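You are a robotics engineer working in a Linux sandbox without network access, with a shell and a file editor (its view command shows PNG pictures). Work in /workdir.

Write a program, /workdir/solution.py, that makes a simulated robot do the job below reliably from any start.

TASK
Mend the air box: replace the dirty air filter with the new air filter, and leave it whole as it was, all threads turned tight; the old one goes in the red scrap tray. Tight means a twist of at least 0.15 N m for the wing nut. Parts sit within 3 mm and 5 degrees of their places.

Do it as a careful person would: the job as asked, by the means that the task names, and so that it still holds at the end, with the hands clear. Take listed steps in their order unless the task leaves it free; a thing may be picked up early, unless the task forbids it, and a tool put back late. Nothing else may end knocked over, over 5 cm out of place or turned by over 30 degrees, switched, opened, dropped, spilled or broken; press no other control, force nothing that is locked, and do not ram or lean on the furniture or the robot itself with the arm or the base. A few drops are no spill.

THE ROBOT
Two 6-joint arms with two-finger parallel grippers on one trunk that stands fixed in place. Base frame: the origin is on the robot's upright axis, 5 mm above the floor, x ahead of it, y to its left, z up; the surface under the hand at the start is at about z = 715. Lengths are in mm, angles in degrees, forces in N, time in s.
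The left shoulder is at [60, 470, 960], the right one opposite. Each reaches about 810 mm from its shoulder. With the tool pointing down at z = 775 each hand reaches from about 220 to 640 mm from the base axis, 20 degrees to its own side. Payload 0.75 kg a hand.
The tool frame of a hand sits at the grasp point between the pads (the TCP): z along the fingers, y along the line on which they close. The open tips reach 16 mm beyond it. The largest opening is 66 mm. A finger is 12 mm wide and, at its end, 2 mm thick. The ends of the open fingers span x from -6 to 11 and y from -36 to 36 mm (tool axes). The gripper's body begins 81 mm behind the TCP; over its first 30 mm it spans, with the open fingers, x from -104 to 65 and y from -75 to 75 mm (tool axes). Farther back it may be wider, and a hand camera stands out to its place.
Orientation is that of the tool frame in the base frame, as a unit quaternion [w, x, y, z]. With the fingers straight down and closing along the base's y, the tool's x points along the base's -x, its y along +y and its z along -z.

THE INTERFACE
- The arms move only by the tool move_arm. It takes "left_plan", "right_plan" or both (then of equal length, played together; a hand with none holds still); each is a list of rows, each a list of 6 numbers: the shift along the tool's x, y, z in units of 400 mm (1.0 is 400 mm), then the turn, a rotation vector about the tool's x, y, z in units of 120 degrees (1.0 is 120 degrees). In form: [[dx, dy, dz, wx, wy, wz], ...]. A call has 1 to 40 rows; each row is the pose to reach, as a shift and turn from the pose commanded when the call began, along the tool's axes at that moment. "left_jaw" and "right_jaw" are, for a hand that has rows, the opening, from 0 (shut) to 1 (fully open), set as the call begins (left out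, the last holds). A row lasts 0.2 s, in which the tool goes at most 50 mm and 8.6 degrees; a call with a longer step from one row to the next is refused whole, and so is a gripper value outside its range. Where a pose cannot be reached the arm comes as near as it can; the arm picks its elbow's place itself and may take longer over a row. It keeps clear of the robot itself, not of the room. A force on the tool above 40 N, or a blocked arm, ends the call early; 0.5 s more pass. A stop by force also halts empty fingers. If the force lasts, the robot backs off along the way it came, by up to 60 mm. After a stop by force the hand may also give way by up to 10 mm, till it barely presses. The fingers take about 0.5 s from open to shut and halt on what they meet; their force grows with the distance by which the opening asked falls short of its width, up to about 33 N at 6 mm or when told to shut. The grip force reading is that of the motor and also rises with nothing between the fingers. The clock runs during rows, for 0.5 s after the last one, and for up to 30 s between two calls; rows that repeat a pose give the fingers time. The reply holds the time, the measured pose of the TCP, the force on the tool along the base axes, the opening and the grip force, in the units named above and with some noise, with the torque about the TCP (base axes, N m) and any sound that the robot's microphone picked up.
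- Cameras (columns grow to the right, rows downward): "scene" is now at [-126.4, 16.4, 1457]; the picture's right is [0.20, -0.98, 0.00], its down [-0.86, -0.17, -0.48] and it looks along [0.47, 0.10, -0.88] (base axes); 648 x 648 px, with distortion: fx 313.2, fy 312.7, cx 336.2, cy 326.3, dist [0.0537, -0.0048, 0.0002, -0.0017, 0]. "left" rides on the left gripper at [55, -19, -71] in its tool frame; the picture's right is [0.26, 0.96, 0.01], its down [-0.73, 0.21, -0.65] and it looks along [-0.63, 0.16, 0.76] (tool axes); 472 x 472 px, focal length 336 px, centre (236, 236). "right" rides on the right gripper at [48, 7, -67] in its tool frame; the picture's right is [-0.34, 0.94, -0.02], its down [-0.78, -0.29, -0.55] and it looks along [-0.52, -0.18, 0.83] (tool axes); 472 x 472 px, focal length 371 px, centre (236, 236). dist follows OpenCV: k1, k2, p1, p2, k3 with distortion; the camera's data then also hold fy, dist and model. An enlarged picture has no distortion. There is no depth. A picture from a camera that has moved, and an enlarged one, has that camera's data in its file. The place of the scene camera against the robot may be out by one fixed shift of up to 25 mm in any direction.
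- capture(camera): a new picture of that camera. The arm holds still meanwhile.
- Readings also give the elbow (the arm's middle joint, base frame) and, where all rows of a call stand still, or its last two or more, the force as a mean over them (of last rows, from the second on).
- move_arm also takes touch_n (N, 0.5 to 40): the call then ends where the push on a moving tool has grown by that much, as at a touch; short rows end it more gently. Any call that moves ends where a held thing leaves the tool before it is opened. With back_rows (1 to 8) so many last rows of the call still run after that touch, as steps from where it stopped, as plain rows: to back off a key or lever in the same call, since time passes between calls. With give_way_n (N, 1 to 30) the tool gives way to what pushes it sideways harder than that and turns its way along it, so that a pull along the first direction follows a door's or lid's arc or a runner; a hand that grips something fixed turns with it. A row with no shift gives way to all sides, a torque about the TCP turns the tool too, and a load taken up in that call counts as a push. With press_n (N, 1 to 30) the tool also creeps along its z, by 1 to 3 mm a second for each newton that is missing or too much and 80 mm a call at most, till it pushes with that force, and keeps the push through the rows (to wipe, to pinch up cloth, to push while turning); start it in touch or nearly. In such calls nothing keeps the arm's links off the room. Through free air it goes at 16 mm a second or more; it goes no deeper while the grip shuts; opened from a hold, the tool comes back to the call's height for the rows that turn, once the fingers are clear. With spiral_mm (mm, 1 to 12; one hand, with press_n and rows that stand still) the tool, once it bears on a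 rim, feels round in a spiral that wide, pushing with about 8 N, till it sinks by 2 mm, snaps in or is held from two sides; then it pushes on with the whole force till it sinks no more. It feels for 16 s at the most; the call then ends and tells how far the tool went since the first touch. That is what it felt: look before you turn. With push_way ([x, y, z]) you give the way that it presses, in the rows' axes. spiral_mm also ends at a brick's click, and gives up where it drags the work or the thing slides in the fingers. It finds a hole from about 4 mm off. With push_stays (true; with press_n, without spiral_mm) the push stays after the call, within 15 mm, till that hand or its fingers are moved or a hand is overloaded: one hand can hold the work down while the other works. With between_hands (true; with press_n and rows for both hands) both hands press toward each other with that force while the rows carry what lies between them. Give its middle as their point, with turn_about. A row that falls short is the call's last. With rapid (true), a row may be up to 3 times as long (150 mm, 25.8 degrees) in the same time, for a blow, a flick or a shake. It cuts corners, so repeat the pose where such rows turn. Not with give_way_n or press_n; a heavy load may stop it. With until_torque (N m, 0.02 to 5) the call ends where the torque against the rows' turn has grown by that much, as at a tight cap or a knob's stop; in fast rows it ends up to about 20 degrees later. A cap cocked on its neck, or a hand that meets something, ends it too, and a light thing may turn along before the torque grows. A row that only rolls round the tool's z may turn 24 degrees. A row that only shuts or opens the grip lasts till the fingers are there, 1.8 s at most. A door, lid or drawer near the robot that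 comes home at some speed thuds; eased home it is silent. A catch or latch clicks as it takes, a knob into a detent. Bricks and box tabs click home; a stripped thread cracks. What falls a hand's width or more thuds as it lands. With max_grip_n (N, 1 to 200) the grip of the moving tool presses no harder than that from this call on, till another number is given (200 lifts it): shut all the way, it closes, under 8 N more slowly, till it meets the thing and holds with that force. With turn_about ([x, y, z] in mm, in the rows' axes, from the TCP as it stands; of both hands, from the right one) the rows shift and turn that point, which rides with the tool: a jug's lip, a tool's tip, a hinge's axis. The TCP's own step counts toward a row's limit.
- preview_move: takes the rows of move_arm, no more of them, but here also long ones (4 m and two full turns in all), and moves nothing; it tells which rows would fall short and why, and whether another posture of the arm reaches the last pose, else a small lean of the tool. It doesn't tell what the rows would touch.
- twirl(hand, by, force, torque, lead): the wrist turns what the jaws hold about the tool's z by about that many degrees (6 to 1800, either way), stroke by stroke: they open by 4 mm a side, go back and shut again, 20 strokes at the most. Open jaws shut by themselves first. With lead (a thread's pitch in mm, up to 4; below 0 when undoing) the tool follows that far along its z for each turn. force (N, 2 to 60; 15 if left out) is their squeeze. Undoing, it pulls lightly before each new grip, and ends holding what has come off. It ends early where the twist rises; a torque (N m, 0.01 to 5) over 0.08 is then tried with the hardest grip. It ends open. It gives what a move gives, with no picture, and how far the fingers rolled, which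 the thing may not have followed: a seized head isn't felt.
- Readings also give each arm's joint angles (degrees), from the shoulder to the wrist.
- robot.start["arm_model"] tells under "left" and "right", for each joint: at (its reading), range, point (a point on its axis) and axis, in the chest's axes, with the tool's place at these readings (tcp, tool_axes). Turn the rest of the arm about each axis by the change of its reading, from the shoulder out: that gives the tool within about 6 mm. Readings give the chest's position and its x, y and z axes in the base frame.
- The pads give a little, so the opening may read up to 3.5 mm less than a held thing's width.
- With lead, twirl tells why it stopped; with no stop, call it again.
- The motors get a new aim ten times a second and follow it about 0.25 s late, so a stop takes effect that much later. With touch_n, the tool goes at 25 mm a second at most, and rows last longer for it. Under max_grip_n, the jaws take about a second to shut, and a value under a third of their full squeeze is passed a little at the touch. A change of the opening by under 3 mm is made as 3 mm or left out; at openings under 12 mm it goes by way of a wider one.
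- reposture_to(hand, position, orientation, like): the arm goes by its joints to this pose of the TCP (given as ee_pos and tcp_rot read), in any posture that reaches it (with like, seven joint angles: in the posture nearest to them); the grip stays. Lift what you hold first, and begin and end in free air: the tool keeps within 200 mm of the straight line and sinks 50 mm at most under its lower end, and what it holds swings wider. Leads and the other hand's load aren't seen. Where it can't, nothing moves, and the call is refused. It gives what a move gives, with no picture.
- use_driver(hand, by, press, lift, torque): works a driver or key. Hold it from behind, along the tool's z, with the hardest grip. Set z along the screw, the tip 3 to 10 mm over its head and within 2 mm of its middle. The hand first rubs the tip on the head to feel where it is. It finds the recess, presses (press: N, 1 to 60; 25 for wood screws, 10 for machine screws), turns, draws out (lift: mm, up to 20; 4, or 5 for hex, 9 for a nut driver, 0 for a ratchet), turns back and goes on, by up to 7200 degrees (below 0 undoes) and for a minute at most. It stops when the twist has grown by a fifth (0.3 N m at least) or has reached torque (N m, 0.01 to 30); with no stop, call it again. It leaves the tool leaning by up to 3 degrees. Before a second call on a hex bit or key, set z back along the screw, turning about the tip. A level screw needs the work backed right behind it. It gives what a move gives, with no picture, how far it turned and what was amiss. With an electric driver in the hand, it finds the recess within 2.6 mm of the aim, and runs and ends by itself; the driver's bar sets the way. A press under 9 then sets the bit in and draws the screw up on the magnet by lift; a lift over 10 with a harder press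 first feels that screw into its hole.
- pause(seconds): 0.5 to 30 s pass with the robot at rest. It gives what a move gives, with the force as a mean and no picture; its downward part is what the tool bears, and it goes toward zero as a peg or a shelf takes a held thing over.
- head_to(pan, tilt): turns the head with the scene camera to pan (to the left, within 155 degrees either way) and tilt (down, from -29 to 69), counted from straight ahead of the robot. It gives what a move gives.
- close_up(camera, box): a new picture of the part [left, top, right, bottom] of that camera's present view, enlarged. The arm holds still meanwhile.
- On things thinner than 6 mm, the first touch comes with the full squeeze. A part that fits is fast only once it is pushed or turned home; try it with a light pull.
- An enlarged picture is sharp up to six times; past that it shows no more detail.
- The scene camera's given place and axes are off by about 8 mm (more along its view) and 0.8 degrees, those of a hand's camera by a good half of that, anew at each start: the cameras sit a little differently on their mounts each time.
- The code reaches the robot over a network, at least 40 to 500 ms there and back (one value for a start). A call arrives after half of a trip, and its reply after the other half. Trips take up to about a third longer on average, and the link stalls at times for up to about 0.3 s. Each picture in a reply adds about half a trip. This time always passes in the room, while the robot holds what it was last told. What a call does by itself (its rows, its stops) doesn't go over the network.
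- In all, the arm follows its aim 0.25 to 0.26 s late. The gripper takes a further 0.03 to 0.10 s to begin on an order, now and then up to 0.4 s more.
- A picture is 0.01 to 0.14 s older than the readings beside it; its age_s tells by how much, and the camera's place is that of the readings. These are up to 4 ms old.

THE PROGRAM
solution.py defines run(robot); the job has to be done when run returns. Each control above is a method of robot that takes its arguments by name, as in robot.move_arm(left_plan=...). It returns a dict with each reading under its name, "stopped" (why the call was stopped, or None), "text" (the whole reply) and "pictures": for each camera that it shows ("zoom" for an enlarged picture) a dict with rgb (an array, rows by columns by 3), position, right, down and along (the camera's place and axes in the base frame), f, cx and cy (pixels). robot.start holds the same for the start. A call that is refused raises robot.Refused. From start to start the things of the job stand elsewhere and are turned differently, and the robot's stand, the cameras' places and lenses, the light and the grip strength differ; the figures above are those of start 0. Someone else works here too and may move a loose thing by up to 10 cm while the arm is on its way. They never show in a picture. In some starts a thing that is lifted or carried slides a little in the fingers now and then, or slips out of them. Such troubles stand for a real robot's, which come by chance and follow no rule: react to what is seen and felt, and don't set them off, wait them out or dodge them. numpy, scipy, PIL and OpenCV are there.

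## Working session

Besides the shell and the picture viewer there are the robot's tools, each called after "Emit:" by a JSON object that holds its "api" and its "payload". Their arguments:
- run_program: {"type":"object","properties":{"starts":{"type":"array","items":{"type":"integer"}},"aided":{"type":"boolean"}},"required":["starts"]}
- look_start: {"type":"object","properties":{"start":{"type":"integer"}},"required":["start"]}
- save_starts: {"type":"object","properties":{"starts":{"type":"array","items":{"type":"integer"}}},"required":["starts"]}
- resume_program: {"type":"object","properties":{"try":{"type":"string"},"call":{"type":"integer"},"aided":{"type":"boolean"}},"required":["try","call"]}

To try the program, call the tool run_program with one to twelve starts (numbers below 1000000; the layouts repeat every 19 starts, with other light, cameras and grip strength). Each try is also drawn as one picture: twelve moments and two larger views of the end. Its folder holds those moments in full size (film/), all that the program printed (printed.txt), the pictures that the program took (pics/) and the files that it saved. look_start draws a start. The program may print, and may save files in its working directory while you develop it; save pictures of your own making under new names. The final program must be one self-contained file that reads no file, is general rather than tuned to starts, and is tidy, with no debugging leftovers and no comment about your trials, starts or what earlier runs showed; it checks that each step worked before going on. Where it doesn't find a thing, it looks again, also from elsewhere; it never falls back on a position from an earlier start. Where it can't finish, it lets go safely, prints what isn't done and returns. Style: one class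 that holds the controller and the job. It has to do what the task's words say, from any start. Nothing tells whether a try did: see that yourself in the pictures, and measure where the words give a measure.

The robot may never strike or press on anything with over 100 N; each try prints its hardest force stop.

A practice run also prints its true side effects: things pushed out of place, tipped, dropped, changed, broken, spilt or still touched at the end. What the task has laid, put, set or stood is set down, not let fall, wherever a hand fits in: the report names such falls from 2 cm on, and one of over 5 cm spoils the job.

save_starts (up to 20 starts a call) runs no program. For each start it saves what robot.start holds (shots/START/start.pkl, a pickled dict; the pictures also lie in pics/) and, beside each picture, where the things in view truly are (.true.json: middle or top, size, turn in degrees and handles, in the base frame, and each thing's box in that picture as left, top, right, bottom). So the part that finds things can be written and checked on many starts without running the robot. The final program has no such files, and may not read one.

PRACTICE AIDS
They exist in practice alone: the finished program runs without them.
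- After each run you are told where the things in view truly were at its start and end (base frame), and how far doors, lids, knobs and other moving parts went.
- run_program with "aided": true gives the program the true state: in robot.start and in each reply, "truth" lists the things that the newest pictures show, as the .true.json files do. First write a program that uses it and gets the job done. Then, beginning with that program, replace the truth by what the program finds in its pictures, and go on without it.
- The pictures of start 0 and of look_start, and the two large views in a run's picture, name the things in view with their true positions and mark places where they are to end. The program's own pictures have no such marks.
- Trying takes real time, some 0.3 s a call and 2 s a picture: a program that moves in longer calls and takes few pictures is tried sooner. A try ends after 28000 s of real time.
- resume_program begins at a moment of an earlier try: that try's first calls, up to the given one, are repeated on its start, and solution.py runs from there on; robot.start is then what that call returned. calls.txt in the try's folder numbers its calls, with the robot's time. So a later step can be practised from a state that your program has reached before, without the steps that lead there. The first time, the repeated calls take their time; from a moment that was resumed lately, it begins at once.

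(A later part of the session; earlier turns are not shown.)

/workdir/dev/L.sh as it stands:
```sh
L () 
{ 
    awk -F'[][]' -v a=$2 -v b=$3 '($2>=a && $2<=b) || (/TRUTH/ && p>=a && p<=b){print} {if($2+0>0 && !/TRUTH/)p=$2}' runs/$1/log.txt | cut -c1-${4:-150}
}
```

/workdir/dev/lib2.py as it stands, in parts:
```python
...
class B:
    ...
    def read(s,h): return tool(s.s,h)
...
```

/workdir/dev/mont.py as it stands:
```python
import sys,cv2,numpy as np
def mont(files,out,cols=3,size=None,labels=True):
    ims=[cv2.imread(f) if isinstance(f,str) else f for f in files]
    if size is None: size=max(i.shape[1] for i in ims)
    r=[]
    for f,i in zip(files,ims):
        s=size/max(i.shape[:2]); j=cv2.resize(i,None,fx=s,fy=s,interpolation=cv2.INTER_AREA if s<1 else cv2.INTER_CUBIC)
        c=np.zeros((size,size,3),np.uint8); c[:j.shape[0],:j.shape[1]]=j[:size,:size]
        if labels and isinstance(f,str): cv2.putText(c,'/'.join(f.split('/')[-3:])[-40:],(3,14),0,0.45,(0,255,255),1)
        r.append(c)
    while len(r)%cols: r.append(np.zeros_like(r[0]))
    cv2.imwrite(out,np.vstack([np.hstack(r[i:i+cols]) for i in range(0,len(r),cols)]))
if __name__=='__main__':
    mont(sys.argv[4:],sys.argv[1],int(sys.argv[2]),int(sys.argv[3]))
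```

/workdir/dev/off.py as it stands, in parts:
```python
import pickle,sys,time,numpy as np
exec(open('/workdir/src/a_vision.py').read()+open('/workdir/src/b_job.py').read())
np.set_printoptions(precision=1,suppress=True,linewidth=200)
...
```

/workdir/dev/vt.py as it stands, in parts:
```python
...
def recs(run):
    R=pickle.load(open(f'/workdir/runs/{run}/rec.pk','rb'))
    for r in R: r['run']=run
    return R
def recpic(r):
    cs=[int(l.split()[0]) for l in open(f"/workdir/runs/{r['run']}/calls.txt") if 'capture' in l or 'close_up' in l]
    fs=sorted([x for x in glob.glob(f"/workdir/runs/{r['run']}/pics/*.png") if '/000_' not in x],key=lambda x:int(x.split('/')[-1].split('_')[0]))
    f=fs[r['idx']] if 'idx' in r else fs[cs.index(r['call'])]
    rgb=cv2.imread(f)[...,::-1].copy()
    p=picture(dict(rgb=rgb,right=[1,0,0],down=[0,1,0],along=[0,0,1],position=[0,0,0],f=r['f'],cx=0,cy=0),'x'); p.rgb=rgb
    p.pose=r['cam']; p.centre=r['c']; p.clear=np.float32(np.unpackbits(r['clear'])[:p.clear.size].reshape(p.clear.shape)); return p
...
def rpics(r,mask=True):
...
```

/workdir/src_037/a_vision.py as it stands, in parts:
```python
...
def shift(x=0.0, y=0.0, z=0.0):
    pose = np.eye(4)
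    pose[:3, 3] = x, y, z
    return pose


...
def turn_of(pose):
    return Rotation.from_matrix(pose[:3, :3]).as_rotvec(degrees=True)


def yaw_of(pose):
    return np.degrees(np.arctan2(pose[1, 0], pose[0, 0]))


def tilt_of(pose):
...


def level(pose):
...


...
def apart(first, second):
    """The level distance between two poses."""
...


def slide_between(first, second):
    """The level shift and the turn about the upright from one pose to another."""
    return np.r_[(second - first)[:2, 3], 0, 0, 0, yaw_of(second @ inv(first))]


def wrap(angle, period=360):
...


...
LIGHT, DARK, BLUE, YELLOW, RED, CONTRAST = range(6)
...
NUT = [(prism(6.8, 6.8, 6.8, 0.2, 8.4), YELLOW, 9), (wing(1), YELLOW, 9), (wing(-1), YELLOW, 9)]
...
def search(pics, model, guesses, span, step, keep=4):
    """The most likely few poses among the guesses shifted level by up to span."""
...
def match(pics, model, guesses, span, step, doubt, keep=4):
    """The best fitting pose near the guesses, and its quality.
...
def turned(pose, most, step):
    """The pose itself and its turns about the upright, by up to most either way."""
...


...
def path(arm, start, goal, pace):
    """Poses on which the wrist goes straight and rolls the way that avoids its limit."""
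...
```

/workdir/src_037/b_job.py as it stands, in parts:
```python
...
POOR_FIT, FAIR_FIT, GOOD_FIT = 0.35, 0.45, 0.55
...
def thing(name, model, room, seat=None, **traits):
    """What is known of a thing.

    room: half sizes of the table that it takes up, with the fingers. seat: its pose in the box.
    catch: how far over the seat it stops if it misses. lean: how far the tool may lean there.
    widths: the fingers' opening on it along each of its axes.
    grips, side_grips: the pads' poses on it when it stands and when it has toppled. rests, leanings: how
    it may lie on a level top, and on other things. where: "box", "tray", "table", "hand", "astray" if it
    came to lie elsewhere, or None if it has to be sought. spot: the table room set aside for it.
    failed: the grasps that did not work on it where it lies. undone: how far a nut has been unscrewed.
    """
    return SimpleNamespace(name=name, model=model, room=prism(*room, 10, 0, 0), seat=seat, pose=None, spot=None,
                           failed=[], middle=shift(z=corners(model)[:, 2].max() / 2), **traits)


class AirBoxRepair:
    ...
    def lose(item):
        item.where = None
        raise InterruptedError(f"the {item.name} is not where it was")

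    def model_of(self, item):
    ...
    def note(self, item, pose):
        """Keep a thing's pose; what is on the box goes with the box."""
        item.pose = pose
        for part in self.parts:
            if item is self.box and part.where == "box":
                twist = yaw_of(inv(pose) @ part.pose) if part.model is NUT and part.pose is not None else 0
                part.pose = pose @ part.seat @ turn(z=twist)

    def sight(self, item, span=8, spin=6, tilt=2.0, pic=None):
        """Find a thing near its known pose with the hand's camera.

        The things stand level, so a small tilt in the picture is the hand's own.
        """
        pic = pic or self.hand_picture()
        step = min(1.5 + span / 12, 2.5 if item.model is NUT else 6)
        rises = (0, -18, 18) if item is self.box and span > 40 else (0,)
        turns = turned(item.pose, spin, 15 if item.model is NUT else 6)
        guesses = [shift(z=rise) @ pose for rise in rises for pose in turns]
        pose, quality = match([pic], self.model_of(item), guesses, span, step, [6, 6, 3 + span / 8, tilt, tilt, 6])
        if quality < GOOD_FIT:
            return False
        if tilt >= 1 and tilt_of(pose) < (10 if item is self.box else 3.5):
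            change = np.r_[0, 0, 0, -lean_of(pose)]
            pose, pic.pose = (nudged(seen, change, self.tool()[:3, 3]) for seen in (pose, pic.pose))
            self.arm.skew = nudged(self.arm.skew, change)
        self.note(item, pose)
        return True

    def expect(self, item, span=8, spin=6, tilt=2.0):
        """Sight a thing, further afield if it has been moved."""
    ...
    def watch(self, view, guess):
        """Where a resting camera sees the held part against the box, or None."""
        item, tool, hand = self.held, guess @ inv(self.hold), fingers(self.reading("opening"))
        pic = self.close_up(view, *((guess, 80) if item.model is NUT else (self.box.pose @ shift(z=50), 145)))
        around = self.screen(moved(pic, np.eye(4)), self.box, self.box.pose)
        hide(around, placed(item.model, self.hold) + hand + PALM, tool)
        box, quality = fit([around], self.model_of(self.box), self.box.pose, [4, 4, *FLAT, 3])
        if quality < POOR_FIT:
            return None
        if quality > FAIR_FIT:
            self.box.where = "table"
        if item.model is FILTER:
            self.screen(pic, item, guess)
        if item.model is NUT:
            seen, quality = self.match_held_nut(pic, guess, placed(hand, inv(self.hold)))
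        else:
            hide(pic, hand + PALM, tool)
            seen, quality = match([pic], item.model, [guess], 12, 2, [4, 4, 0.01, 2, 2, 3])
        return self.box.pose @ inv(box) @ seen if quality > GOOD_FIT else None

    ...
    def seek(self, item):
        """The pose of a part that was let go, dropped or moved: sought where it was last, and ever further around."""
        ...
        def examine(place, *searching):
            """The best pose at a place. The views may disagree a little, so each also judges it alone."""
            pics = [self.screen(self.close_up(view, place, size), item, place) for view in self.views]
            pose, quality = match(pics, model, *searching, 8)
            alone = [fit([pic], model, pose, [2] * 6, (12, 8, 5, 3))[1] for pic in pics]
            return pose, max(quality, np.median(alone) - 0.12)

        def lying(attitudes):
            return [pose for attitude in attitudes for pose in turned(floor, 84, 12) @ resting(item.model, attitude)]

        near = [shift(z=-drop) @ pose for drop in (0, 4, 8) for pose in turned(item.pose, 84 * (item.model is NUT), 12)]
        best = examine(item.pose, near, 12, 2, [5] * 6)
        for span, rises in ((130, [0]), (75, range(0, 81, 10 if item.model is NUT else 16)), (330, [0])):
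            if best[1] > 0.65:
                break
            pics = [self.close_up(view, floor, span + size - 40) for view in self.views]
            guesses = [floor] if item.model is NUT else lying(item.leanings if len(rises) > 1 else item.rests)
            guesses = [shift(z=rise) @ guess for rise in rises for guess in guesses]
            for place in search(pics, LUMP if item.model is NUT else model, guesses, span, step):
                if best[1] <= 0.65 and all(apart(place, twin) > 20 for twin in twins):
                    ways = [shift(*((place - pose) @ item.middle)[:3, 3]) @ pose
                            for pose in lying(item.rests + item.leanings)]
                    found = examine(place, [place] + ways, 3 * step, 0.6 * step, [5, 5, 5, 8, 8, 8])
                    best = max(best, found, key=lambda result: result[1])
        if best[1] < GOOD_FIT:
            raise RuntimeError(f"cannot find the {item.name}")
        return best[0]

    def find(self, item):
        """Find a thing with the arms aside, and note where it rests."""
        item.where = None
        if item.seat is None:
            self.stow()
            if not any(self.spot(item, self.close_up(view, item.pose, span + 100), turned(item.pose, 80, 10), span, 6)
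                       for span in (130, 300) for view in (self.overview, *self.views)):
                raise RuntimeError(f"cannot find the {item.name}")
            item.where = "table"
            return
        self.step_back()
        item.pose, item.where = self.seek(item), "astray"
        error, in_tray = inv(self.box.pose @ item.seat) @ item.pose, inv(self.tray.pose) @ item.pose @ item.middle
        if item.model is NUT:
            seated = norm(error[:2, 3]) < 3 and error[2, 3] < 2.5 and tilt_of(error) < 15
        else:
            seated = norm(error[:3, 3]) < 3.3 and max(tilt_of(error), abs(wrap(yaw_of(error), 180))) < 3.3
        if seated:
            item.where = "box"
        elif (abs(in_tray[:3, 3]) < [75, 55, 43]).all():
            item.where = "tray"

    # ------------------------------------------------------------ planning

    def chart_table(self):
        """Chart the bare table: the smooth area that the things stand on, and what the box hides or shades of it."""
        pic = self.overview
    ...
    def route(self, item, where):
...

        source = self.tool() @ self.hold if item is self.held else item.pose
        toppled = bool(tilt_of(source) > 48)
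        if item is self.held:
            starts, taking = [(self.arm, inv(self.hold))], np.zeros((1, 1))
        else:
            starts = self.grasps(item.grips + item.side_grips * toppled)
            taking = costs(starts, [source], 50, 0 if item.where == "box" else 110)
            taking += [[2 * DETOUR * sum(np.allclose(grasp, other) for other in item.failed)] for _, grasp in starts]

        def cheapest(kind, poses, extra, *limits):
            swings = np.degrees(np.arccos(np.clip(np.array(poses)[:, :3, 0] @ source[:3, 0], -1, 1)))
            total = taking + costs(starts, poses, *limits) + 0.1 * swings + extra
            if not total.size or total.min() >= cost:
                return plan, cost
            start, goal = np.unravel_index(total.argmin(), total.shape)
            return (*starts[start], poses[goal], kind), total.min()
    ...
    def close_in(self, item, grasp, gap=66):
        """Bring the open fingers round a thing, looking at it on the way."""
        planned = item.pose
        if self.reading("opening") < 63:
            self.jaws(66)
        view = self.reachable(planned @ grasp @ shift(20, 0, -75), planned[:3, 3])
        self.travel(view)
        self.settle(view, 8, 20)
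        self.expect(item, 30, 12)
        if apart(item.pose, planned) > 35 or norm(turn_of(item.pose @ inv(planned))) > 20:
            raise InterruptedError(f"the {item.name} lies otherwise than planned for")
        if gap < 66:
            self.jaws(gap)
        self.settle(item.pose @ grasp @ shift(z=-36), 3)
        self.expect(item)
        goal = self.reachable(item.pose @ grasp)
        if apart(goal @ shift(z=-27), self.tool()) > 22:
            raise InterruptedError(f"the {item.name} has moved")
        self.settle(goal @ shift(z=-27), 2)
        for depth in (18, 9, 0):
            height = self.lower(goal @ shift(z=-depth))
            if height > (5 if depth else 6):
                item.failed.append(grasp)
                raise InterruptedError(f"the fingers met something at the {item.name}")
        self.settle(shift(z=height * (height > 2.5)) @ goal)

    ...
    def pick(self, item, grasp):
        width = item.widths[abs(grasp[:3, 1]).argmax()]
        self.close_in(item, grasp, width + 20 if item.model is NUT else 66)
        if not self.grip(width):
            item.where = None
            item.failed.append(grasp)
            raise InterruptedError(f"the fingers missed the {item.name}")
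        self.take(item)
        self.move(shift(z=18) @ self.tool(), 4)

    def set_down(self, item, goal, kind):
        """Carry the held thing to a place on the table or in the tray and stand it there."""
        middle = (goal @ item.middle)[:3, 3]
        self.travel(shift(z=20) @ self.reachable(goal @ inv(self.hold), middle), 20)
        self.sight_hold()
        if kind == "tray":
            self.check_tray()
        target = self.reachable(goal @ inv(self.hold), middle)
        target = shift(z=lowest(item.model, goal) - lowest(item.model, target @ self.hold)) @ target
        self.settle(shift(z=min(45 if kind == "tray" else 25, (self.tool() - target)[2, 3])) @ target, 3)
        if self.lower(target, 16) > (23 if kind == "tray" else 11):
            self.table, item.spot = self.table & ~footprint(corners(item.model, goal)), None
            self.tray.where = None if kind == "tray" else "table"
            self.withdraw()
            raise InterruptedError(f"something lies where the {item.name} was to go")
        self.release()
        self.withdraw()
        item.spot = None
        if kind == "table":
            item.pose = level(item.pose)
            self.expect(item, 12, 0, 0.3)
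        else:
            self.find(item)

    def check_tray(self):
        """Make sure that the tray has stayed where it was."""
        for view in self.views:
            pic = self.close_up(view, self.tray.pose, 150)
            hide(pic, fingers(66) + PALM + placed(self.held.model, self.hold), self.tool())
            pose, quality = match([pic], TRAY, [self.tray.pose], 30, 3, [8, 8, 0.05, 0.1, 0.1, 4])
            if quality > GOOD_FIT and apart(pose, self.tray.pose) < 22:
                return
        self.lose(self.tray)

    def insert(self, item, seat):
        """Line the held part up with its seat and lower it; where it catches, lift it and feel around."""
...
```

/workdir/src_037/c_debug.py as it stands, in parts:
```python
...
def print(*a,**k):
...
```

View /tmp/m2.png

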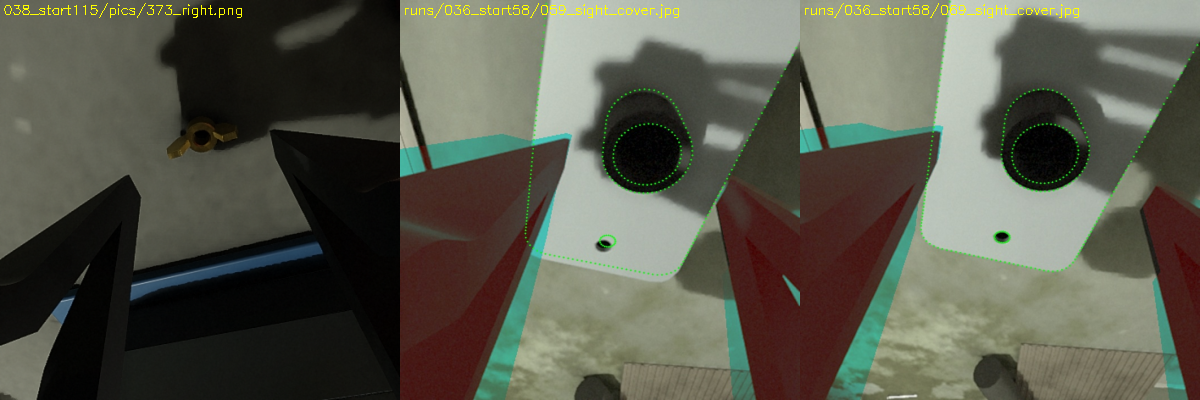

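```bash
cd /workdir && sed -n 40,70p dev/vt.py; cat > /tmp/t.py <<'E'
import sys; sys.path.insert(0,'/workdir/dev')
from vt import *
import re
for d in sorted(glob.glob('/workdir/runs/03[23467]_*')):
    ctx=None; ns=[]
    for l in open(d+'/log.txt'):
        m=re.match(r'\[\d+\] (\w+)',l)
        if m: ctx=m.group(1)
        m=re.search(r'#(\d+) sight_(cover|newf|dirty)\w* \w+ q (\S+)',l)
        if m and ctx=='set_down' and float(m.group(3))<0.82: ns.append(int(m.group(1)))
    if not ns: continue
    R=recs(d.split('/')[-1])
    for n in ns:
        r=R[n]; p=recpic({**r,**r['pics'][0]}); o=[]
        for tilt in (0.3,2):
            T,q=match([p],r['model'],[r['g']],12,2.5,[6,6,4.5,tilt,tilt,6]); o+=['q %.2f tilt %.1f'%(q,tilt_of(T))]
        print(r['run'],n,r['tag'],*o)
E
python3 /tmp/t.py; . dev/L.sh; n=$(grep -E "\] insert cover" runs/036_start64/log.txt | head -1 | tr -d '[' | cut -d']' -f1); L 036_start64 $n $((n+150)) 150 | grep -E "observe|lower|  sight_hold|find" | head -50
```

```text
_FS={}
def rpics(r,mask=True):
    if r['run'] not in _FS: _FS[r['run']]=sorted([x for x in glob.glob(f"/workdir/runs/{r['run']}/pics/*.png") if '/000_' not in x],key=lambda x:int(x.split('/')[-1].split('_')[0]))
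    out=[]
    for d in r['pics']:
        rgb=cv2.imread(_FS[r['run']][d['idx']])[...,::-1].copy()
        p=picture(dict(rgb=rgb,right=[1,0,0],down=[0,1,0],along=[0,0,1],position=[0,0,0],f=d['f'],cx=0,cy=0),'x'); p.rgb=rgb
        p.pose=d['cam']; p.centre=d['c']
        if mask: p.clear=np.float32(np.unpackbits(d['clear'])[:p.clear.size].reshape(p.clear.shape))
        out.append(p)
    return out
032_start45 69 sight_dirtyfil q 0.79 tilt 0.2 q 0.81 tilt 0.3
033_start58 60 sight_cover q 0.57 tilt 0.6 q 0.84 tilt 3.2
033_start60 80 sight_newfilte q 0.63 tilt 0.3 q 0.95 tilt 3.2
034_start67 88 sight_newfilte q 0.78 tilt 0.5 q 0.89 tilt 1.7
036_start58 59 sight_cover q 0.51 tilt 0.6 q 0.81 tilt 3.3
036_start58 60 sight_cover q 0.51 tilt 0.6 q 0.81 tilt 3.3
037_start111 63 sight_cover q 0.72 tilt 0.3 q 0.73 tilt 0.4
[626]   sight_hold True [4.2 0 4.4] tilt [-0.1 -0.3]
[628]   observe True [-4.6 -1.4 82.7 1.1 0.9] true [-5.1 -1.7 83.6 1 1] link [-4.4 -0.8 -0.2]
[631]   observe True [-0.9 -2 85.1 -0.1 0.5] true [-1.2 -2.9 85.6 0 0] link [-4.5 -0.9 -0.3]
[651]   observe True [-1.1 0.4 16.7 -0.3 0.4] true [-0.9 1.1 17.6 0 0] link [-4.8 -1.4 -0.8]
[657]   observe True [0.1 0 16.8 0.3 0.1] true [0 0 18.6 1 1] link [-4.5 -1.6 -0.8]
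[659]   lower 14.3 xy [1.2 1.7] [4.7, 5.2, 12.1]
[660]   sight_hold True [4.4 -0.3 4.2] tilt [-0.2 -0.5]
[662]   observe True [1.2 2.3 13.6 -0.4 0.5] true [1.2 2.9 15.6 0 1] link [-4.4 -2.1 -1.6]
[667]   observe True [0.5 0.3 16.9 0.3 0.2] true [1.1 0.9 18.6 1 1] link [-4.4 -2 -1.6]
[669]   lower 13.3 xy [0.5 0.3] [6.2, 7.4, 13.6]
[670]   sight_hold True [4.5 -0.2 4.4] tilt [-0.3 -1.2]
[672]   observe True [-1.1 0.8 10.9 -0.3 1.5] true [-1 0.1 10.6 0 2] link [-4.7 -2 -3.8]
[679]   observe True [-0.2 -0.8 18 0.2 0.6] true [0 0 20.6 0 1] link [-4.7 -2.1 -2.4]
[682]   observe True [0.7 0 18.2 -0.1 0.4] true [1.1 0.9 19.6 0 1] link [-5.1 -2 -1.3]
[684]   lower 13.8 xy [1.3 0.9] [4.3, 4.8, 11.4]
[685]   sight_hold True [4.9 -0.2 4.2] tilt [-0.4 -2.2]
[687]   observe True [2.5 1.9 13.4 0.2 0.5] true [2.1 1.9 15.6 1 2] link [-4.4 -2 -1.9]
[696]   observe True [1.1 0.4 18.5 -0.2 0.5] true [1.1 0.9 19.6 0 1] link [-5.3 -1.8 -1.2]
[698]   lower 14.1 xy [1.2 1.7] [2.4, 2.1, 11.4]
[699]   sight_hold True [4.7 -0.3 4.4] tilt [-0.5 -2.6]
[701]   observe True [3.5 2.4 13.4 0.2 0.9] true [4.2 2.8 15.6 1 2] link [-4.2 -2.4 -1.8]
[711]   observe True [0.2 1.4 17.4 0.2 0.4] true [1.1 1.9 19.6 1 1] link [-4.4 -2.2 -2]
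[713]   observe True [0.2 1.4 17.3 0.3 0.4] true [0.1 2 19.6 1 1] link [-4.4 -2.2 -2]
[715]   observe True [0.2 1.4 17.3 0.3 0.4] true [0.1 2 19.6 1 1] link [-4.5 -2.2 -2]
[717]   observe True [0.1 1.4 17.3 0.3 0.4] true [0.1 2 19.6 1 1] link [-4.5 -2.2 -2.1]
[719]   lower 13.1 xy [0.4 -0.9] [5.2, 6.7, 13.5]
[720]   sight_hold True [4.9 0.2 4.1] tilt [-0.5 -3]
[722]   observe True [1.1 0.8 13.9 -0.2 0.1] true [1.1 0.9 15.6 0 1] link [-5 -1.8 -1.6]
[733]   observe True [-0.6 1.1 17.4 -0.3 0.1] true [0.1 1 18.6 0 1] link [-5.2 -1.4 -1.4]
[735]   lower 14.2 xy [0.7 1.1] [-4.3, -4.6, 11.6]
[736]   sight_hold True [4.7 -0.5 4.1] tilt [-0.7 -3.2]
[738]   observe True [1.4 4.3 14.5 0.2 1.2] true [0.2 4 15.6 1 2] link [-3.7 -2.1 -1.2]
[745]   observe True [-2.5 -0.2 16.8 0.3 0.8] true [-3 0.2 17.6 1 0] link [-4.2 -1.7 -1.1]
[750]   observe True [-0.8 -0.5 17 0.1 0.2] true [-1.1 -0.9 17.6 0 1] link [-3.8 -1.7 -1]
[760]   observe True [-1.2 -0.2 16 0.1 0.2] true [-2 -0.9 16.6 0 1] link [-4.1 -1.8 -0.9]
[764]   lower 0.6 xy [0.5 -0.2] [1.9, 1.6, 3.5]
[765]   sight_hold True [4.6 0.1 4.3] tilt [-0.7 -3.1]
[767]   observe True [-0.6 0.8 0.3 -0.2 0.8] true [-1 0.1 1.6 0 1] link [-3.5 -1.5 -0.9]
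[770] find cover right t 1075.1
```

```bash
cd /workdir && cat > dev/mg.py <<'E'
import glob,re,collections,sys,numpy as np
np.set_printoptions(precision=2,suppress=True,linewidth=200)
Q=collections.defaultdict(list)
for d in sorted(sum((glob.glob(f'/workdir/runs/{r}_*') for r in sys.argv[1:]),[])):
    n=d.split('/')[-1].replace('start',''); ctx=['']; qs=collections.defaultdict(list)
    for l in open(d+'/log.txt'):
        m=re.match(r'\[\d+\] (\w.*)',l)
        if m: ctx=m.group(1).split()
        m=re.search(r'#\d+ (\w+?)_(\w*) (\w+) q (\S+)',l)
        if m:
            qs[m.group(1)].append(float(m.group(4)))
            if m.group(1)=='registered' and m.group(3)=='s': Q['min registered scene'].append((float(m.group(4)),n))
            if m.group(1)=='sight' and ctx[0] in('unscrew','screw_on','wrench','calibrate','slide_box','transfer'): Q['min sight '+ctx[0]+' '+m.group(2).replace('firstnut','nut').replace('secondnu','nut')].append((float(m.group(4)),n))
            if m.group(1)=='calibrate': Q['min calibrate'].append((float(m.group(4)),n))
            if m.group(1)=='check': Q['max tray shift'].append((round(np.hypot(*map(float,re.findall(r'\[([^\]]*)\]',l)[2].split()[:2])),1)*(float(m.group(4))>.55),n))
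            continue
        if qs['check']: Q['min check_tray'].append((max(qs['check']),n)); qs['check']=[]
        if '  observe' in l:
            Q['min watch box'].append((max(qs['wfit']),n)); qs['wfit']=[]
            Q['min observed '+ctx[1]].append((float('True' in l),n))
        m=re.search(r'  find (\w+) \[([^\]]*)\]',l)
        if m:
            v=np.array(m.group(2).split(),float); k=ctx[1].replace('first','nut').replace('second','nut')
            Q['min examine '+k+' '+m.group(1)].append((max(qs['examine']),n)); qs['examine']=[]
            if m.group(1)=='box':
                if k=='nut': Q['max nut xy'].append((round(np.hypot(*v[:2]),1),n)); Q['max nut z(lim -3.5)'].append((v[2],n)); Q['max nut tilt'].append((v[4],n))
                else: Q['max pos '+k].append((round(np.linalg.norm(v[:3]),1),n)); Q['max ang '+k].append((round(max(v[4],abs((v[3]+90)%180-90)),1),n))
        m=re.search(r'  lower (\S+)',l)
        if m and ctx[0] in('set_down','close_in'): Q['max lower '+ctx[0]+(' tray' if 'tray' in ctx else '')].append((float(m.group(1)),n))
for k in sorted(Q): print(k,len(Q[k]),*['%g@%s'%x for x in sorted(Q[k],reverse=k[:3]=='max')[:4]])
E
python3 dev/mg.py 032 033 034 036 037
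```

```text
max ang cover 61 2@032_38 1.4@034_64 1.2@036_70 1.2@036_65
max ang dirty 2 0.9@034_66 0.7@034_66
max ang new 60 2.3@033_58 2.2@033_61 2.2@032_38 2.1@037_102
max lower close_in 8 10.5@034_69 10.2@034_62 8.2@034_62 5.8@034_62
max lower set_down 220 6.4@033_59 5.5@034_73 5.2@037_101 4.6@032_30
max lower set_down tray 60 9.2@034_68 7.9@032_30 5.1@037_103 4.4@033_49
max nut tilt 121 3.9@034_62 1.8@036_58 1.6@033_63 1.5@037_111
max nut xy 121 1.6@034_62 1.4@032_43 1.2@036_75 1.2@036_69
max nut z(lim -3.5) 121 -5.1@037_102 -5.1@032_46 -5.1@032_34 -5.2@037_107
max pos cover 61 3.1@033_57 3.1@032_38 2.2@036_65 2.2@036_58
max pos dirty 2 1.2@034_66 0.5@034_66
max pos new 60 2.1@036_62 2.1@033_50 2@037_111 1.9@037_109
max tray shift 60 13.4@032_44 13@032_45 12.4@036_57 12.1@032_52
min calibrate 130 0.6@032_46 0.65@032_30 0.65@032_46 0.69@032_30
min check_tray 60 0.58@034_67 0.6@037_100 0.61@037_104 0.65@037_105
min examine cover astray 5 0.67@034_64 0.67@036_58 0.72@037_107 0.81@033_51
min examine cover box 61 0.57@032_38 0.58@036_61 0.63@036_64 0.66@033_57
min examine dirty box 2 0.66@034_66 0.72@034_66
min examine dirty tray 60 0.65@032_34 0.74@036_58 0.75@033_50 0.76@033_58
min examine new astray 6 0.74@036_63 0.75@032_43 0.86@032_47 0.87@036_73
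min examine new box 60 0.74@032_44 0.75@032_47 0.75@033_59 0.75@037_102
min examine nut astray 4 0.63@034_62 0.81@033_49 0.83@034_69 0.91@034_62
min examine nut box 121 0.77@032_47 0.77@034_62 0.78@034_66 0.83@033_59
min observed cover 297 1@032_30 1@032_30 1@032_30 1@032_30
min observed first 247 0@032_40 0@032_40 0@032_40 0@033_51
min observed new 359 1@032_30 1@032_30 1@032_30 1@032_30
min observed second 261 0@033_57 0@033_57 0@033_57 0@033_57
min registered scene 1370 0.54@032_46 0.54@037_101 0.55@034_62 0.56@032_43
min sight calibrate airbox 120 0.8@034_67 0.8@037_100 0.8@037_105 0.81@032_30
min sight screw_on nut 1495 0.05@032_30 0.16@032_30 0.19@034_69 0.37@034_62
min sight slide_box airbox 61 0.74@034_62 0.79@032_45 0.79@036_75 0.79@036_75
min sight transfer scraptra 64 0.84@033_53 0.86@032_30 0.88@034_66 0.88@034_75
min sight unscrew airbox 243 0.41@032_30 0.67@033_59 0.69@037_104 0.72@037_102
min sight unscrew nut 484 0.54@032_48 0.6@033_60 0.6@036_61 0.62@033_61
min sight wrench airbox 120 0.62@036_64 0.66@032_34 0.66@034_62 0.69@036_70
min sight wrench nut 1843 0.14@032_30 0.2@037_105 0.74@033_49 0.79@032_30
min watch box 1164 0.48@032_46 0.48@037_103 0.53@032_46 0.56@037_103
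```

```bash
cd /workdir && for r in 032_start38 036_start61 036_start64 033_start57; do echo == $r; grep -B7 -A4 -m1 "examine_cover" runs/$r/log.txt | grep -E "registered|examine|  find" | cut -c1-120 | awk 'NR%2==0 || /examine|find/'; done; python3 - <<'E'
import cv2,glob,numpy as np
ims=[cv2.resize(cv2.imread(sorted(glob.glob(f'/workdir/runs/{r}/*examine_cover.jpg'))[0]),(1260,420),interpolation=cv2.INTER_AREA) for r in ('032_start38','036_start61')]
cv2.imwrite('/tmp/m.png',np.vstack(ims))
E
```

```text
== 032_start38
[579]   #152 registered_ s q 0.70 [337.3 -2.3 729.6 39.5 1.4] chg [-0.1 0.6 0 -1.3 -0.4 -0.7] 
[581]   #154 registered_ l q 0.81 [337.2 -1.4 730.3 39.2 0.6] chg [-0.2 0.8 0.7 0.6 0 -0.3] 
[583]   #156 registered_ r q 0.61 [337.2 -8.2 731.3 40.1 0.6] chg [-0.1 -5.9 1.7 0 0.6 0.6] 
[586]   #157 examine_cover slr q 0.57 [339.9 -4.1 769.7 39.9 2] chg [0 0.1 1.2 -0.8 -1.2 0.4] 
[586]   find box [0.8 -3 0.1 0.4 2] true [0.6 0.8 -0.4 0 0]
== 036_start61
[610]   #147 registered_ s q 0.84 [390.8 52.7 726.8 22 0.7] chg [-3 0.4 3.8 0.4 1 0.1] 
[612]   #149 registered_ l q 0.78 [397.9 44.6 718.4 26 2] chg [8.5 -13.5 -12.6 -0.1 -0.7 0.6] 
[614]   #151 registered_ r q 0.77 [391.3 55.5 725.9 21.8 0.2] chg [1.1 6.3 -3 -0.3 -0.7 -0.8] 
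[617]   #152 examine_cover slr q 0.58 [391.3 54.1 766.5 21.2 1] chg [-0.1 1 0 1.3 0 -0.3] 
[617]   find box [0.6 1.2 0.3 -0.7 1] true [0 0 -0.4 0 0]
== 036_start64
[777]   #238 registered_ s q 0.63 [398.6 -70.1 709.1 2.7 0.5] chg [0.9 0.2 -1.1 0.2 -0.1 0.3] 
[779]   #240 registered_ l q 0.80 [396.1 -70.7 713.1 2.2 1.3] chg [0.3 -2.5 -0.6 -0.2 -0.4 -0.5] 
[781]   #242 registered_ r q 0.64 [403.5 -74.2 713.9 1.6 0.6] chg [14.5 14.7 -17.2 -0.6 4 3.4] 
[784]   #243 examine_cover slr q 0.63 [395.9 -69.4 753.5 2.8 0.6] chg [0.3 -0.4 0.6 -0.8 -0.7 0.3] 
[784]   find box [-0.2 0.2 0.9 0.2 0.6] true [-1 0.1 0.6 0 0]
== 033_start57
[616]   #171 registered_ s q 0.63 [337 -2.7 720.2 40.5 1.3] chg [-0.8 0.2 0.9 -1.3 -0.3 -0.6] 
[618]   #173 registered_ l q 0.89 [338.5 -3.1 719.4 40.9 0.3] chg [1 -0.4 0.1 0.3 0 0.4] 
[620]   #175 registered_ r q 0.61 [338.1 -3.5 716.4 40.7 0.7] chg [0.6 -0.8 -2.9 -0.2 0.6 0.2] 
[623]   #176 examine_cover slr q 0.66 [336.9 -4.8 761.5 40.6 0.6] chg [-1.7 -0.5 2 1.3 0.9 0.3] 
[623]   find box [-1.8 -1.1 2.3 0.1 0.6] true [0.6 0.8 -0.4 0 0]
```

View /tmp/m.png

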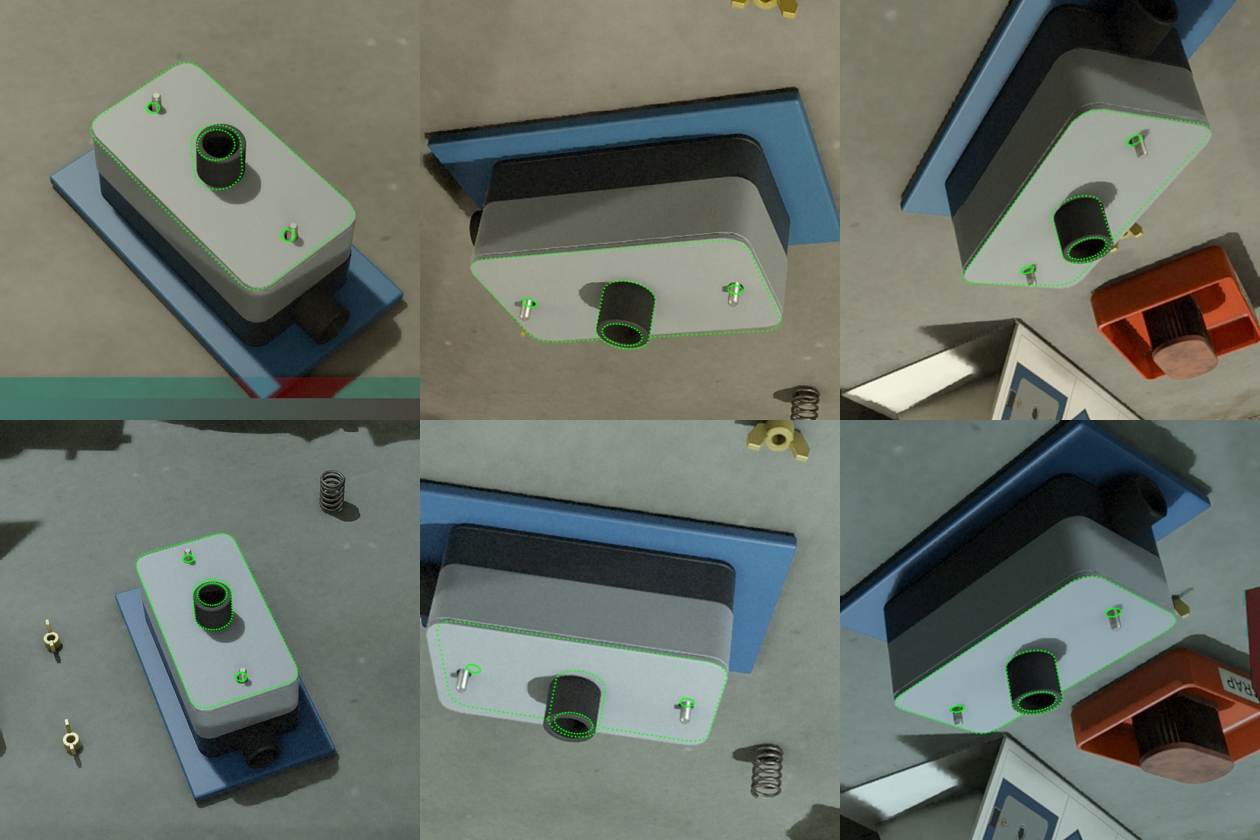

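```bash
cd /workdir && pick(){ n=$(grep -E "$2" runs/$1/log.txt | head -1 | grep -oE "#[0-9]+" | tr -d '#'); ls runs/$1/$(printf %03d $((n+${3:-0})))_*.jpg; }; python3 dev/mont.py /tmp/m.png 4 380 $(pick 037_start103 "wfit_box s q 0.4") $(pick 037_start103 "wfit_box [lr] q 0.[0-4]") $(pick 037_start101 "registered_ s q 0.54") $(pick 034_start67 "check_tray.* q 0.58") $(pick 037_start100 "check_tray.* q 0.60") $(pick 032_start48 "sight_(first|second).* q 0.54") $(pick 036_start61 "sight_(first|second).* q 0.60") $(pick 032_start46 "wfit_box . q 0.48"); grep -E "wfit_box" runs/037_start103/log.txt | head -8 | cut -c1-100; grep -B2 -A3 -E "sight_(first|second).* q 0.(54|60)" runs/032_start48/log.txt runs/036_start61/log.txt -h | cut -c1-110
```

```text
[441]   #87 wfit_box s q 0.66 [289.9 36.8 714.4 91.1 0] chg [0 0 0 0 0 0] 
[442]   #89 wfit_box l q 0.82 [289.9 36.8 714.4 91.1 0] chg [0 0 0 0 0 0] 
[444]   #91 wfit_box s q 0.66 [289.9 36.8 714.4 91.1 0] chg [0 0 0 0 0 0.1] 
[445]   #93 wfit_box l q 0.81 [289.9 36.8 714.4 91.1 0] chg [0 0 0 0 0 0] 
[471]   #95 wfit_box s q 0.65 [290 36.9 714.4 91.1 0] chg [0.1 0 0 0 0 0] 
[472]   #97 wfit_box l q 0.79 [289.9 36.8 714.4 91.1 0] chg [0 0 0 0 0 0] 
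[475]   #99 wfit_box s q 0.68 [290 36.9 714.4 91.1 0] chg [0.1 0 0 0 0 0] 
[476]   #101 wfit_box l q 0.80 [289.9 36.8 714.4 91.1 0] chg [-0.1 0 0 0 0 0] 
[58] unscrew first wing nut left t 86.2
[60]   #15 sight_airbox l q 0.93 [434 130.9 728.4 128.6 0] chg [0.3 0 0 0 0 0] 
[60]   #16 sight_firstnut l q 0.54 [394.8 180.3 812.3 131 0] chg [0.8 -0.7 -2.1 0 0 2.9] 
[63]   #17 sight_airbox l q 0.83 [433.5 128.3 728.6 128.7 0.1] chg [-0.4 -2.6 0.2 0.1 0 0.1] 
[63]   #18 sight_firstnut l q 0.91 [393.5 178.4 808.2 128.6 0] chg [0 0.5 -6.5 0 0 0.5] 
[71]   #19 sight_firstnut l q 0.93 [394 177.9 808.7 129 0.1] chg [0.6 -0.5 0.4 0.1 0 0.4] 
--
[216] unscrew second wing nut left t 377.2
[219]   #34 sight_airbox l q 0.96 [395.8 52.4 726.1 22.1 0.4] chg [2.8 -1.9 0.6 -0.1 -0.4 0.3] 
[219]   #35 sight_secondnu l q 0.60 [334 28.1 811.3 19 0.1] chg [-1.3 -0.6 -0.6 0.1 0 0.1] 
[222]   #36 sight_airbox l q 0.91 [395.2 52.7 726.7 22 0.5] chg [0.7 -0.2 0.8 0.3 -0.4 -0.2] 
[222]   #37 sight_secondnu l q 0.95 [335.3 27.6 805.6 22.1 0.1] chg [0.3 -0.4 -6.6 -0.1 0 3] 
[236]   #38 sight_secondnu l q 0.96 [335.8 27.8 805.6 22 0] chg [0.6 0.2 -0.1 0 0 -0.1] 
```

View /tmp/m.png

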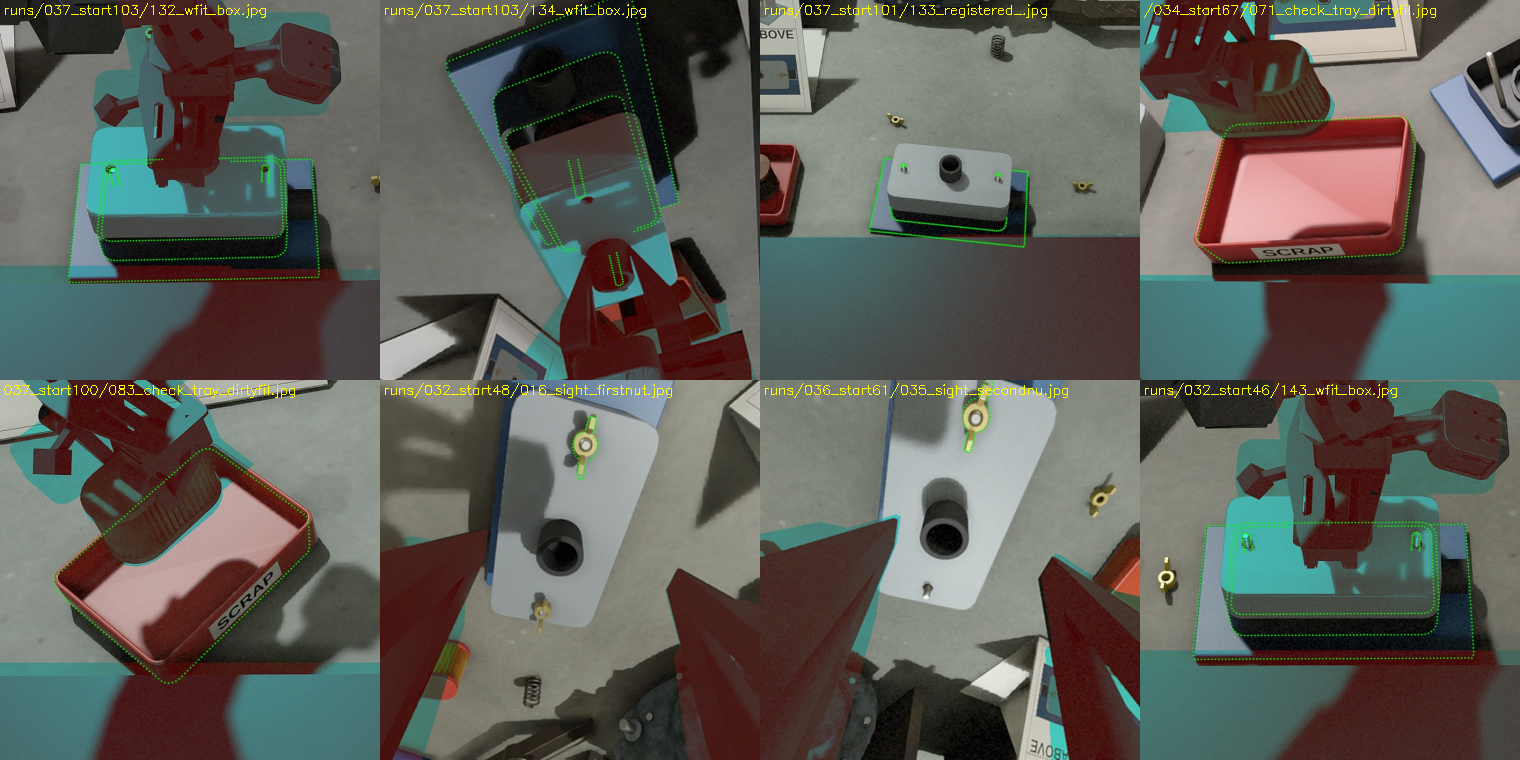

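```bash
cd /workdir && cat > /tmp/t.py <<'E'
import sys,gc; sys.path.insert(0,'/workdir/dev')
from vt import *
for d in sorted(glob.glob('/workdir/runs/03[67]_*')):
    R=[r for r in recs(d.split('/')[-1]) if r['tag'].startswith('registered')]
    o=[]
    for r in R[1::2]:
        shut=sum(c==CONTRAST and l==6 for _,c,l in r['model'])
        if shut and r['q']<0.76:
            p=rpics(r); T,q=match(p,r['model'],[r['T']],20,2,[8,8,8,2,2,6],8); o+=['%d: %.2f>%.2f (%.1f)'%(r['n'],r['q'],q,norm(turn_of(T@inv(r['T']))))]
    if o: print(d[-12:],*o[:5])
    gc.collect()
E
python3 /tmp/t.py
```

```text
/036_start57 225: 0.75>0.75 (0.0) 232: 0.75>0.75 (0.0) 273: 0.72>0.72 (0.0)
/036_start58 220: 0.75>0.73 (0.2) 227: 0.73>0.73 (0.1) 283: 0.65>0.65 (0.0)
/036_start63 192: 0.75>0.75 (0.0) 194: 0.68>0.68 (0.0) 233: 0.75>0.75 (0.0) 235: 0.71>0.70 (0.1) 242: 0.67>0.67 (0.0)
/036_start65 168: 0.73>0.74 (0.0) 203: 0.72>0.73 (0.0) 210: 0.73>0.74 (0.1)
/036_start70 261: 0.75>0.74 (0.0)
/036_start75 202: 0.76>0.76 (0.0)
037_start101 145: 0.72>0.72 (0.0) 186: 0.70>0.70 (0.0) 193: 0.72>0.72 (0.0) 234: 0.68>0.68 (0.0)
037_start103 161: 0.75>0.75 (0.1) 203: 0.68>0.67 (0.0) 210: 0.67>0.67 (0.0) 251: 0.65>0.65 (0.0)
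037_start105 207: 0.72>0.71 (0.0) 212: 0.76>0.76 (0.0) 214: 0.73>0.72 (0.0) 249: 0.70>0.70 (0.0)
037_start106 207: 0.76>0.76 (0.0) 249: 0.74>0.74 (0.0)
037_start108 243: 0.75>0.76 (0.1)
037_start111 246: 0.75>0.75 (0.0) 281: 0.73>0.73 (0.0)
```

```bash
cd /workdir && python3 - <<'E'
p='src/b_job.py'; s=open(p).read()
def rep(a,b):
    global s
    assert s.count(a)==1,(s.count(a),a); s=s.replace(a,b)
rep('''        item.spot = None
        if kind == "table":
            item.pose = level(item.pose)
            self.expect(item, 12, 0, 0.3)
        else:
            self.find(item)
''','''        if kind == "table":
            item.pose, item.spot = level(item.pose), goal
        if kind != "table" or not self.sight(item, 12, 0):
            self.find(item)
        item.spot = None
''')
rep('''        item.pose, item.where = self.seek(item), "astray"
''','''        self.note(item, self.seek(item))
''')
rep('''            seated = norm(error[:3, 3]) < 3.3 and max(tilt_of(error), abs(wrap(yaw_of(error), 180))) < 3.3
''','''            square = max(tilt_of(error), abs(wrap(yaw_of(error), 180))) < 3.3
            seated = square and norm(error[:3, 3]) < 2 + item.catch / 5
''')
rep('''            item.where = "tray"
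''','''            item.where = "tray"
        elif item.spot is not None and apart(item.pose, item.spot) < 25 and tilt_of(item.pose) < 10:
            item.where = "table"
        else:
            item.where = "astray"
''')
rep('''        near = [shift(z=-drop) @ pose for drop in (0, 4, 8) for pose in turned(item.pose, 84 * (item.model is NUT), 12)]
        best = examine(item.pose, near, 12, 2, [5] * 6)
''','''        near = [shift(z=-drop) @ pose for drop in (0, 4, 8) for pose in turned(item.pose, 84 * (item.model is NUT), 12)]
        best = unmoved = examine(item.pose, near, 12, 2, [5] * 6)
''')
rep('''        if best[1] < GOOD_FIT:
            raise RuntimeError(f"cannot find the {item.name}")
        return best[0]
''','''        if best[1] < (FAIR_FIT if best is unmoved else GOOD_FIT):
            raise RuntimeError(f"cannot find the {item.name}")
        return best[0]
''')
rep('''            if quality > GOOD_FIT and apart(pose, self.tray.pose) < 22:''','''            if quality > FAIR_FIT and apart(pose, self.tray.pose) < 22:''')
rep('''        if quality > FAIR_FIT:
            self.box.where = "table"
''','''        if quality > FAIR_FIT or item is self.cover:  # the cover hides and shades most of the box
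            self.box.where = "table"
''')
# failed grasps
rep('''        """Keep a thing's pose; what is on the box goes with the box."""
        item.pose = pose
''','''        """Keep a thing's pose; what is on the box goes with the box."""
        if item.failed and differ(item.pose, pose, 20):
            item.failed = []
        item.pose = pose
''')
rep('''        if apart(item.pose, planned) > 35 or norm(turn_of(item.pose @ inv(planned))) > 20:''','''        if differ(item.pose, planned, 35):''')
rep('''                item.failed.append(grasp)
                raise InterruptedError(f"the fingers met''','''                raise InterruptedError(f"the fingers met''')
rep('''            item.where = None
            item.failed.append(grasp)
''','''            item.where = None
''')
rep('''        width = item.widths[abs(grasp[:3, 1]).argmax()]
''','''        width = item.widths[abs(grasp[:3, 1]).argmax()]
        item.failed.append(grasp)
''')
rep("failed: the grasps that did not work on it where it lies.","tried: the grasps that were tried on it where it lies.")
s=s.replace("item.failed","item.tried").replace("failed=[]","tried=[]")
open(p,'w').write(s)
p='src/a_vision.py'; s=open(p).read()
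rep('''def slide_between(''','''def differ(first, second, distance, angle=20):
    return apart(first, second) > distance or norm(turn_of(first @ inv(second))) > angle


def slide_between(''')
open(p,'w').write(s)
E
grep -n "failed\|tried" src/b_job.py; grep -n "\.spot\b" src/b_job.py | grep -v "self.spot("
```

```text
33:    tried: the grasps that were tried on it where it lies. undone: how far a nut has been unscrewed.
36:                           tried=[], middle=shift(z=corners(model)[:, 2].max() / 2), **traits)
348:        if item.tried and differ(item.pose, pose, 20):
349:            item.tried = []
695:            taking += [[2 * DETOUR * sum(np.allclose(grasp, other) for other in item.tried)] for _, grasp in starts]
809:        self.held, self.hold, item.where, item.tried = item, inv(self.tool()) @ item.pose, "hand", []
829:        item.tried.append(grasp)
1166:        raise RuntimeError("it failed too often")
582:        elif item.spot is not None and apart(item.pose, item.spot) < 25 and tilt_of(item.pose) < 10:
624:            for pose in poses + [item.spot] * (planning and item is self.cover and item.spot is not None):
658:            reserved = other.spot is not None and not (other.model is item.model is FILTER)
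659:            for pose in ([other.pose] * lying + [other.spot] * reserved) * (other is not item):
664:        found = [] if item.spot is None else [(150, *item.spot[:2, 3], yaw_of(item.spot))]
746:            part.spot = None
750:                part.spot = goal if kind == "table" else None
848:            self.table, item.spot = self.table & ~footprint(corners(item.model, goal)), None
855:            item.pose, item.spot = level(item.pose), goal
858:        item.spot = None
```

```bash
cd /workdir && python3 - <<'E'
import glob,re,collections,numpy as np
Q=collections.defaultdict(list)
for d in sorted(glob.glob('/workdir/runs/03[23467]_*')):
    k=None
    for l in open(d+'/log.txt'):
        m=re.match(r'\[\d+\] insert (\w+)',l)
        if m: k=m.group(1); cur=[None,0]; Q[k.replace('first','nut').replace('second','nut')].append(cur)
        elif re.match(r'\[\d+\] \w',l): k=None
        m=re.search(r'observe \w+ .* true \[([^\]]*)\]',l)
        if m and k and cur[0] is None: cur[0]=float(m.group(1).split()[-1])
        if k and '  lower' in l: cur[1]+=1
for k,v in Q.items():
    by=collections.defaultdict(list)
    for t,n in v:
        if t is not None and n: by[t].append(n)
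    print(k,*['%g:%d(%.1f)'%(t,len(by[t]),np.mean(by[t])) for t in sorted(by)])
E
grep -n "skew" src/*.py | grep -v c_debug | cut -c1-170
```

```text
new 0:14(1.1) 1:24(1.2) 2:13(1.2) 3:8(1.2) 5:1(1.0) 6:1(1.0)
cover 0:9(1.0) 1:35(1.2) 2:11(1.1) 3:3(1.3) 4:1(1.0) 5:1(1.0)
nut 0:26(1.8) 1:66(1.4) 2:25(1.1) 3:5(1.0) 4:1(1.0)
src/a_vision.py:418:    return norm(pose[:3, 3] + [0, 0, 40] + TOOL_LENGTH * arm.skew[2, :3] - arm.shoulder)
src/b_job.py:80:        """skew: the tool's true turn against its readings. mount: the camera's true pose against its data.
src/b_job.py:90:                               command=None, bias=np.zeros((2, 6)), skew=np.eye(4), mount=np.eye(4))
src/b_job.py:108:        return frame(self.reading("ee_pos"), self.arm.skew @ self.read_pose())
src/b_job.py:111:        return frame(pose[:3, 3], self.arm.skew.T @ pose)
src/b_job.py:115:        return frame(pose[:3, 3], self.arm.skew @ pose)
src/b_job.py:372:            self.arm.skew = nudged(self.arm.skew, change)
src/b_job.py:522:        arm.skew = nudged(arm.skew, change)
src/b_job.py:637:        axes = arm.skew[:3, :3].T @ tools[:, :3, :3]
src/b_job.py:875:                raise InterruptedError(f"the {item.name} sits askew in the fingers")
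```

```bash
cd /workdir && python3 - <<'E'
p='src/b_job.py'; s=open(p).read()
def rep(a,b):
    global s
    assert s.count(a)==1,(s.count(a),a); s=s.replace(a,b)
rep('''        The things stand level, so a small tilt in the picture is the hand's own.
''','''        The things stand level, so a small tilt in the picture is the hand's own. From a doubt about
        the tilt of 2 degrees on, the hand is levelled by it.
''')
rep("if tilt >= 1 and tilt_of(pose)","if tilt >= 2 and tilt_of(pose)")
rep('''        if kind == "table":
            item.pose, item.spot = level(item.pose), goal
        if kind != "table" or not self.sight(item, 12, 0):
            self.find(item)
        item.spot = None
''','''        if kind == "table":
            item.pose, item.spot = level(item.pose), goal
        if kind == "table" and self.sight(item, 12, 0, 1.5) and tilt_of(item.pose) < 8:
            item.pose = level(item.pose)
        else:
            self.find(item)
        item.spot = None
''')
open(p,'w').write(s)
E
sed -i 's/for tilt in (0.3,2)/for tilt in (1.5,)/' /tmp/t.py; ./mk.sh; awk 'length>120{print FILENAME": "FNR": "length}' src/a_vision.py src/b_job.py
```

```text
(no output)
```

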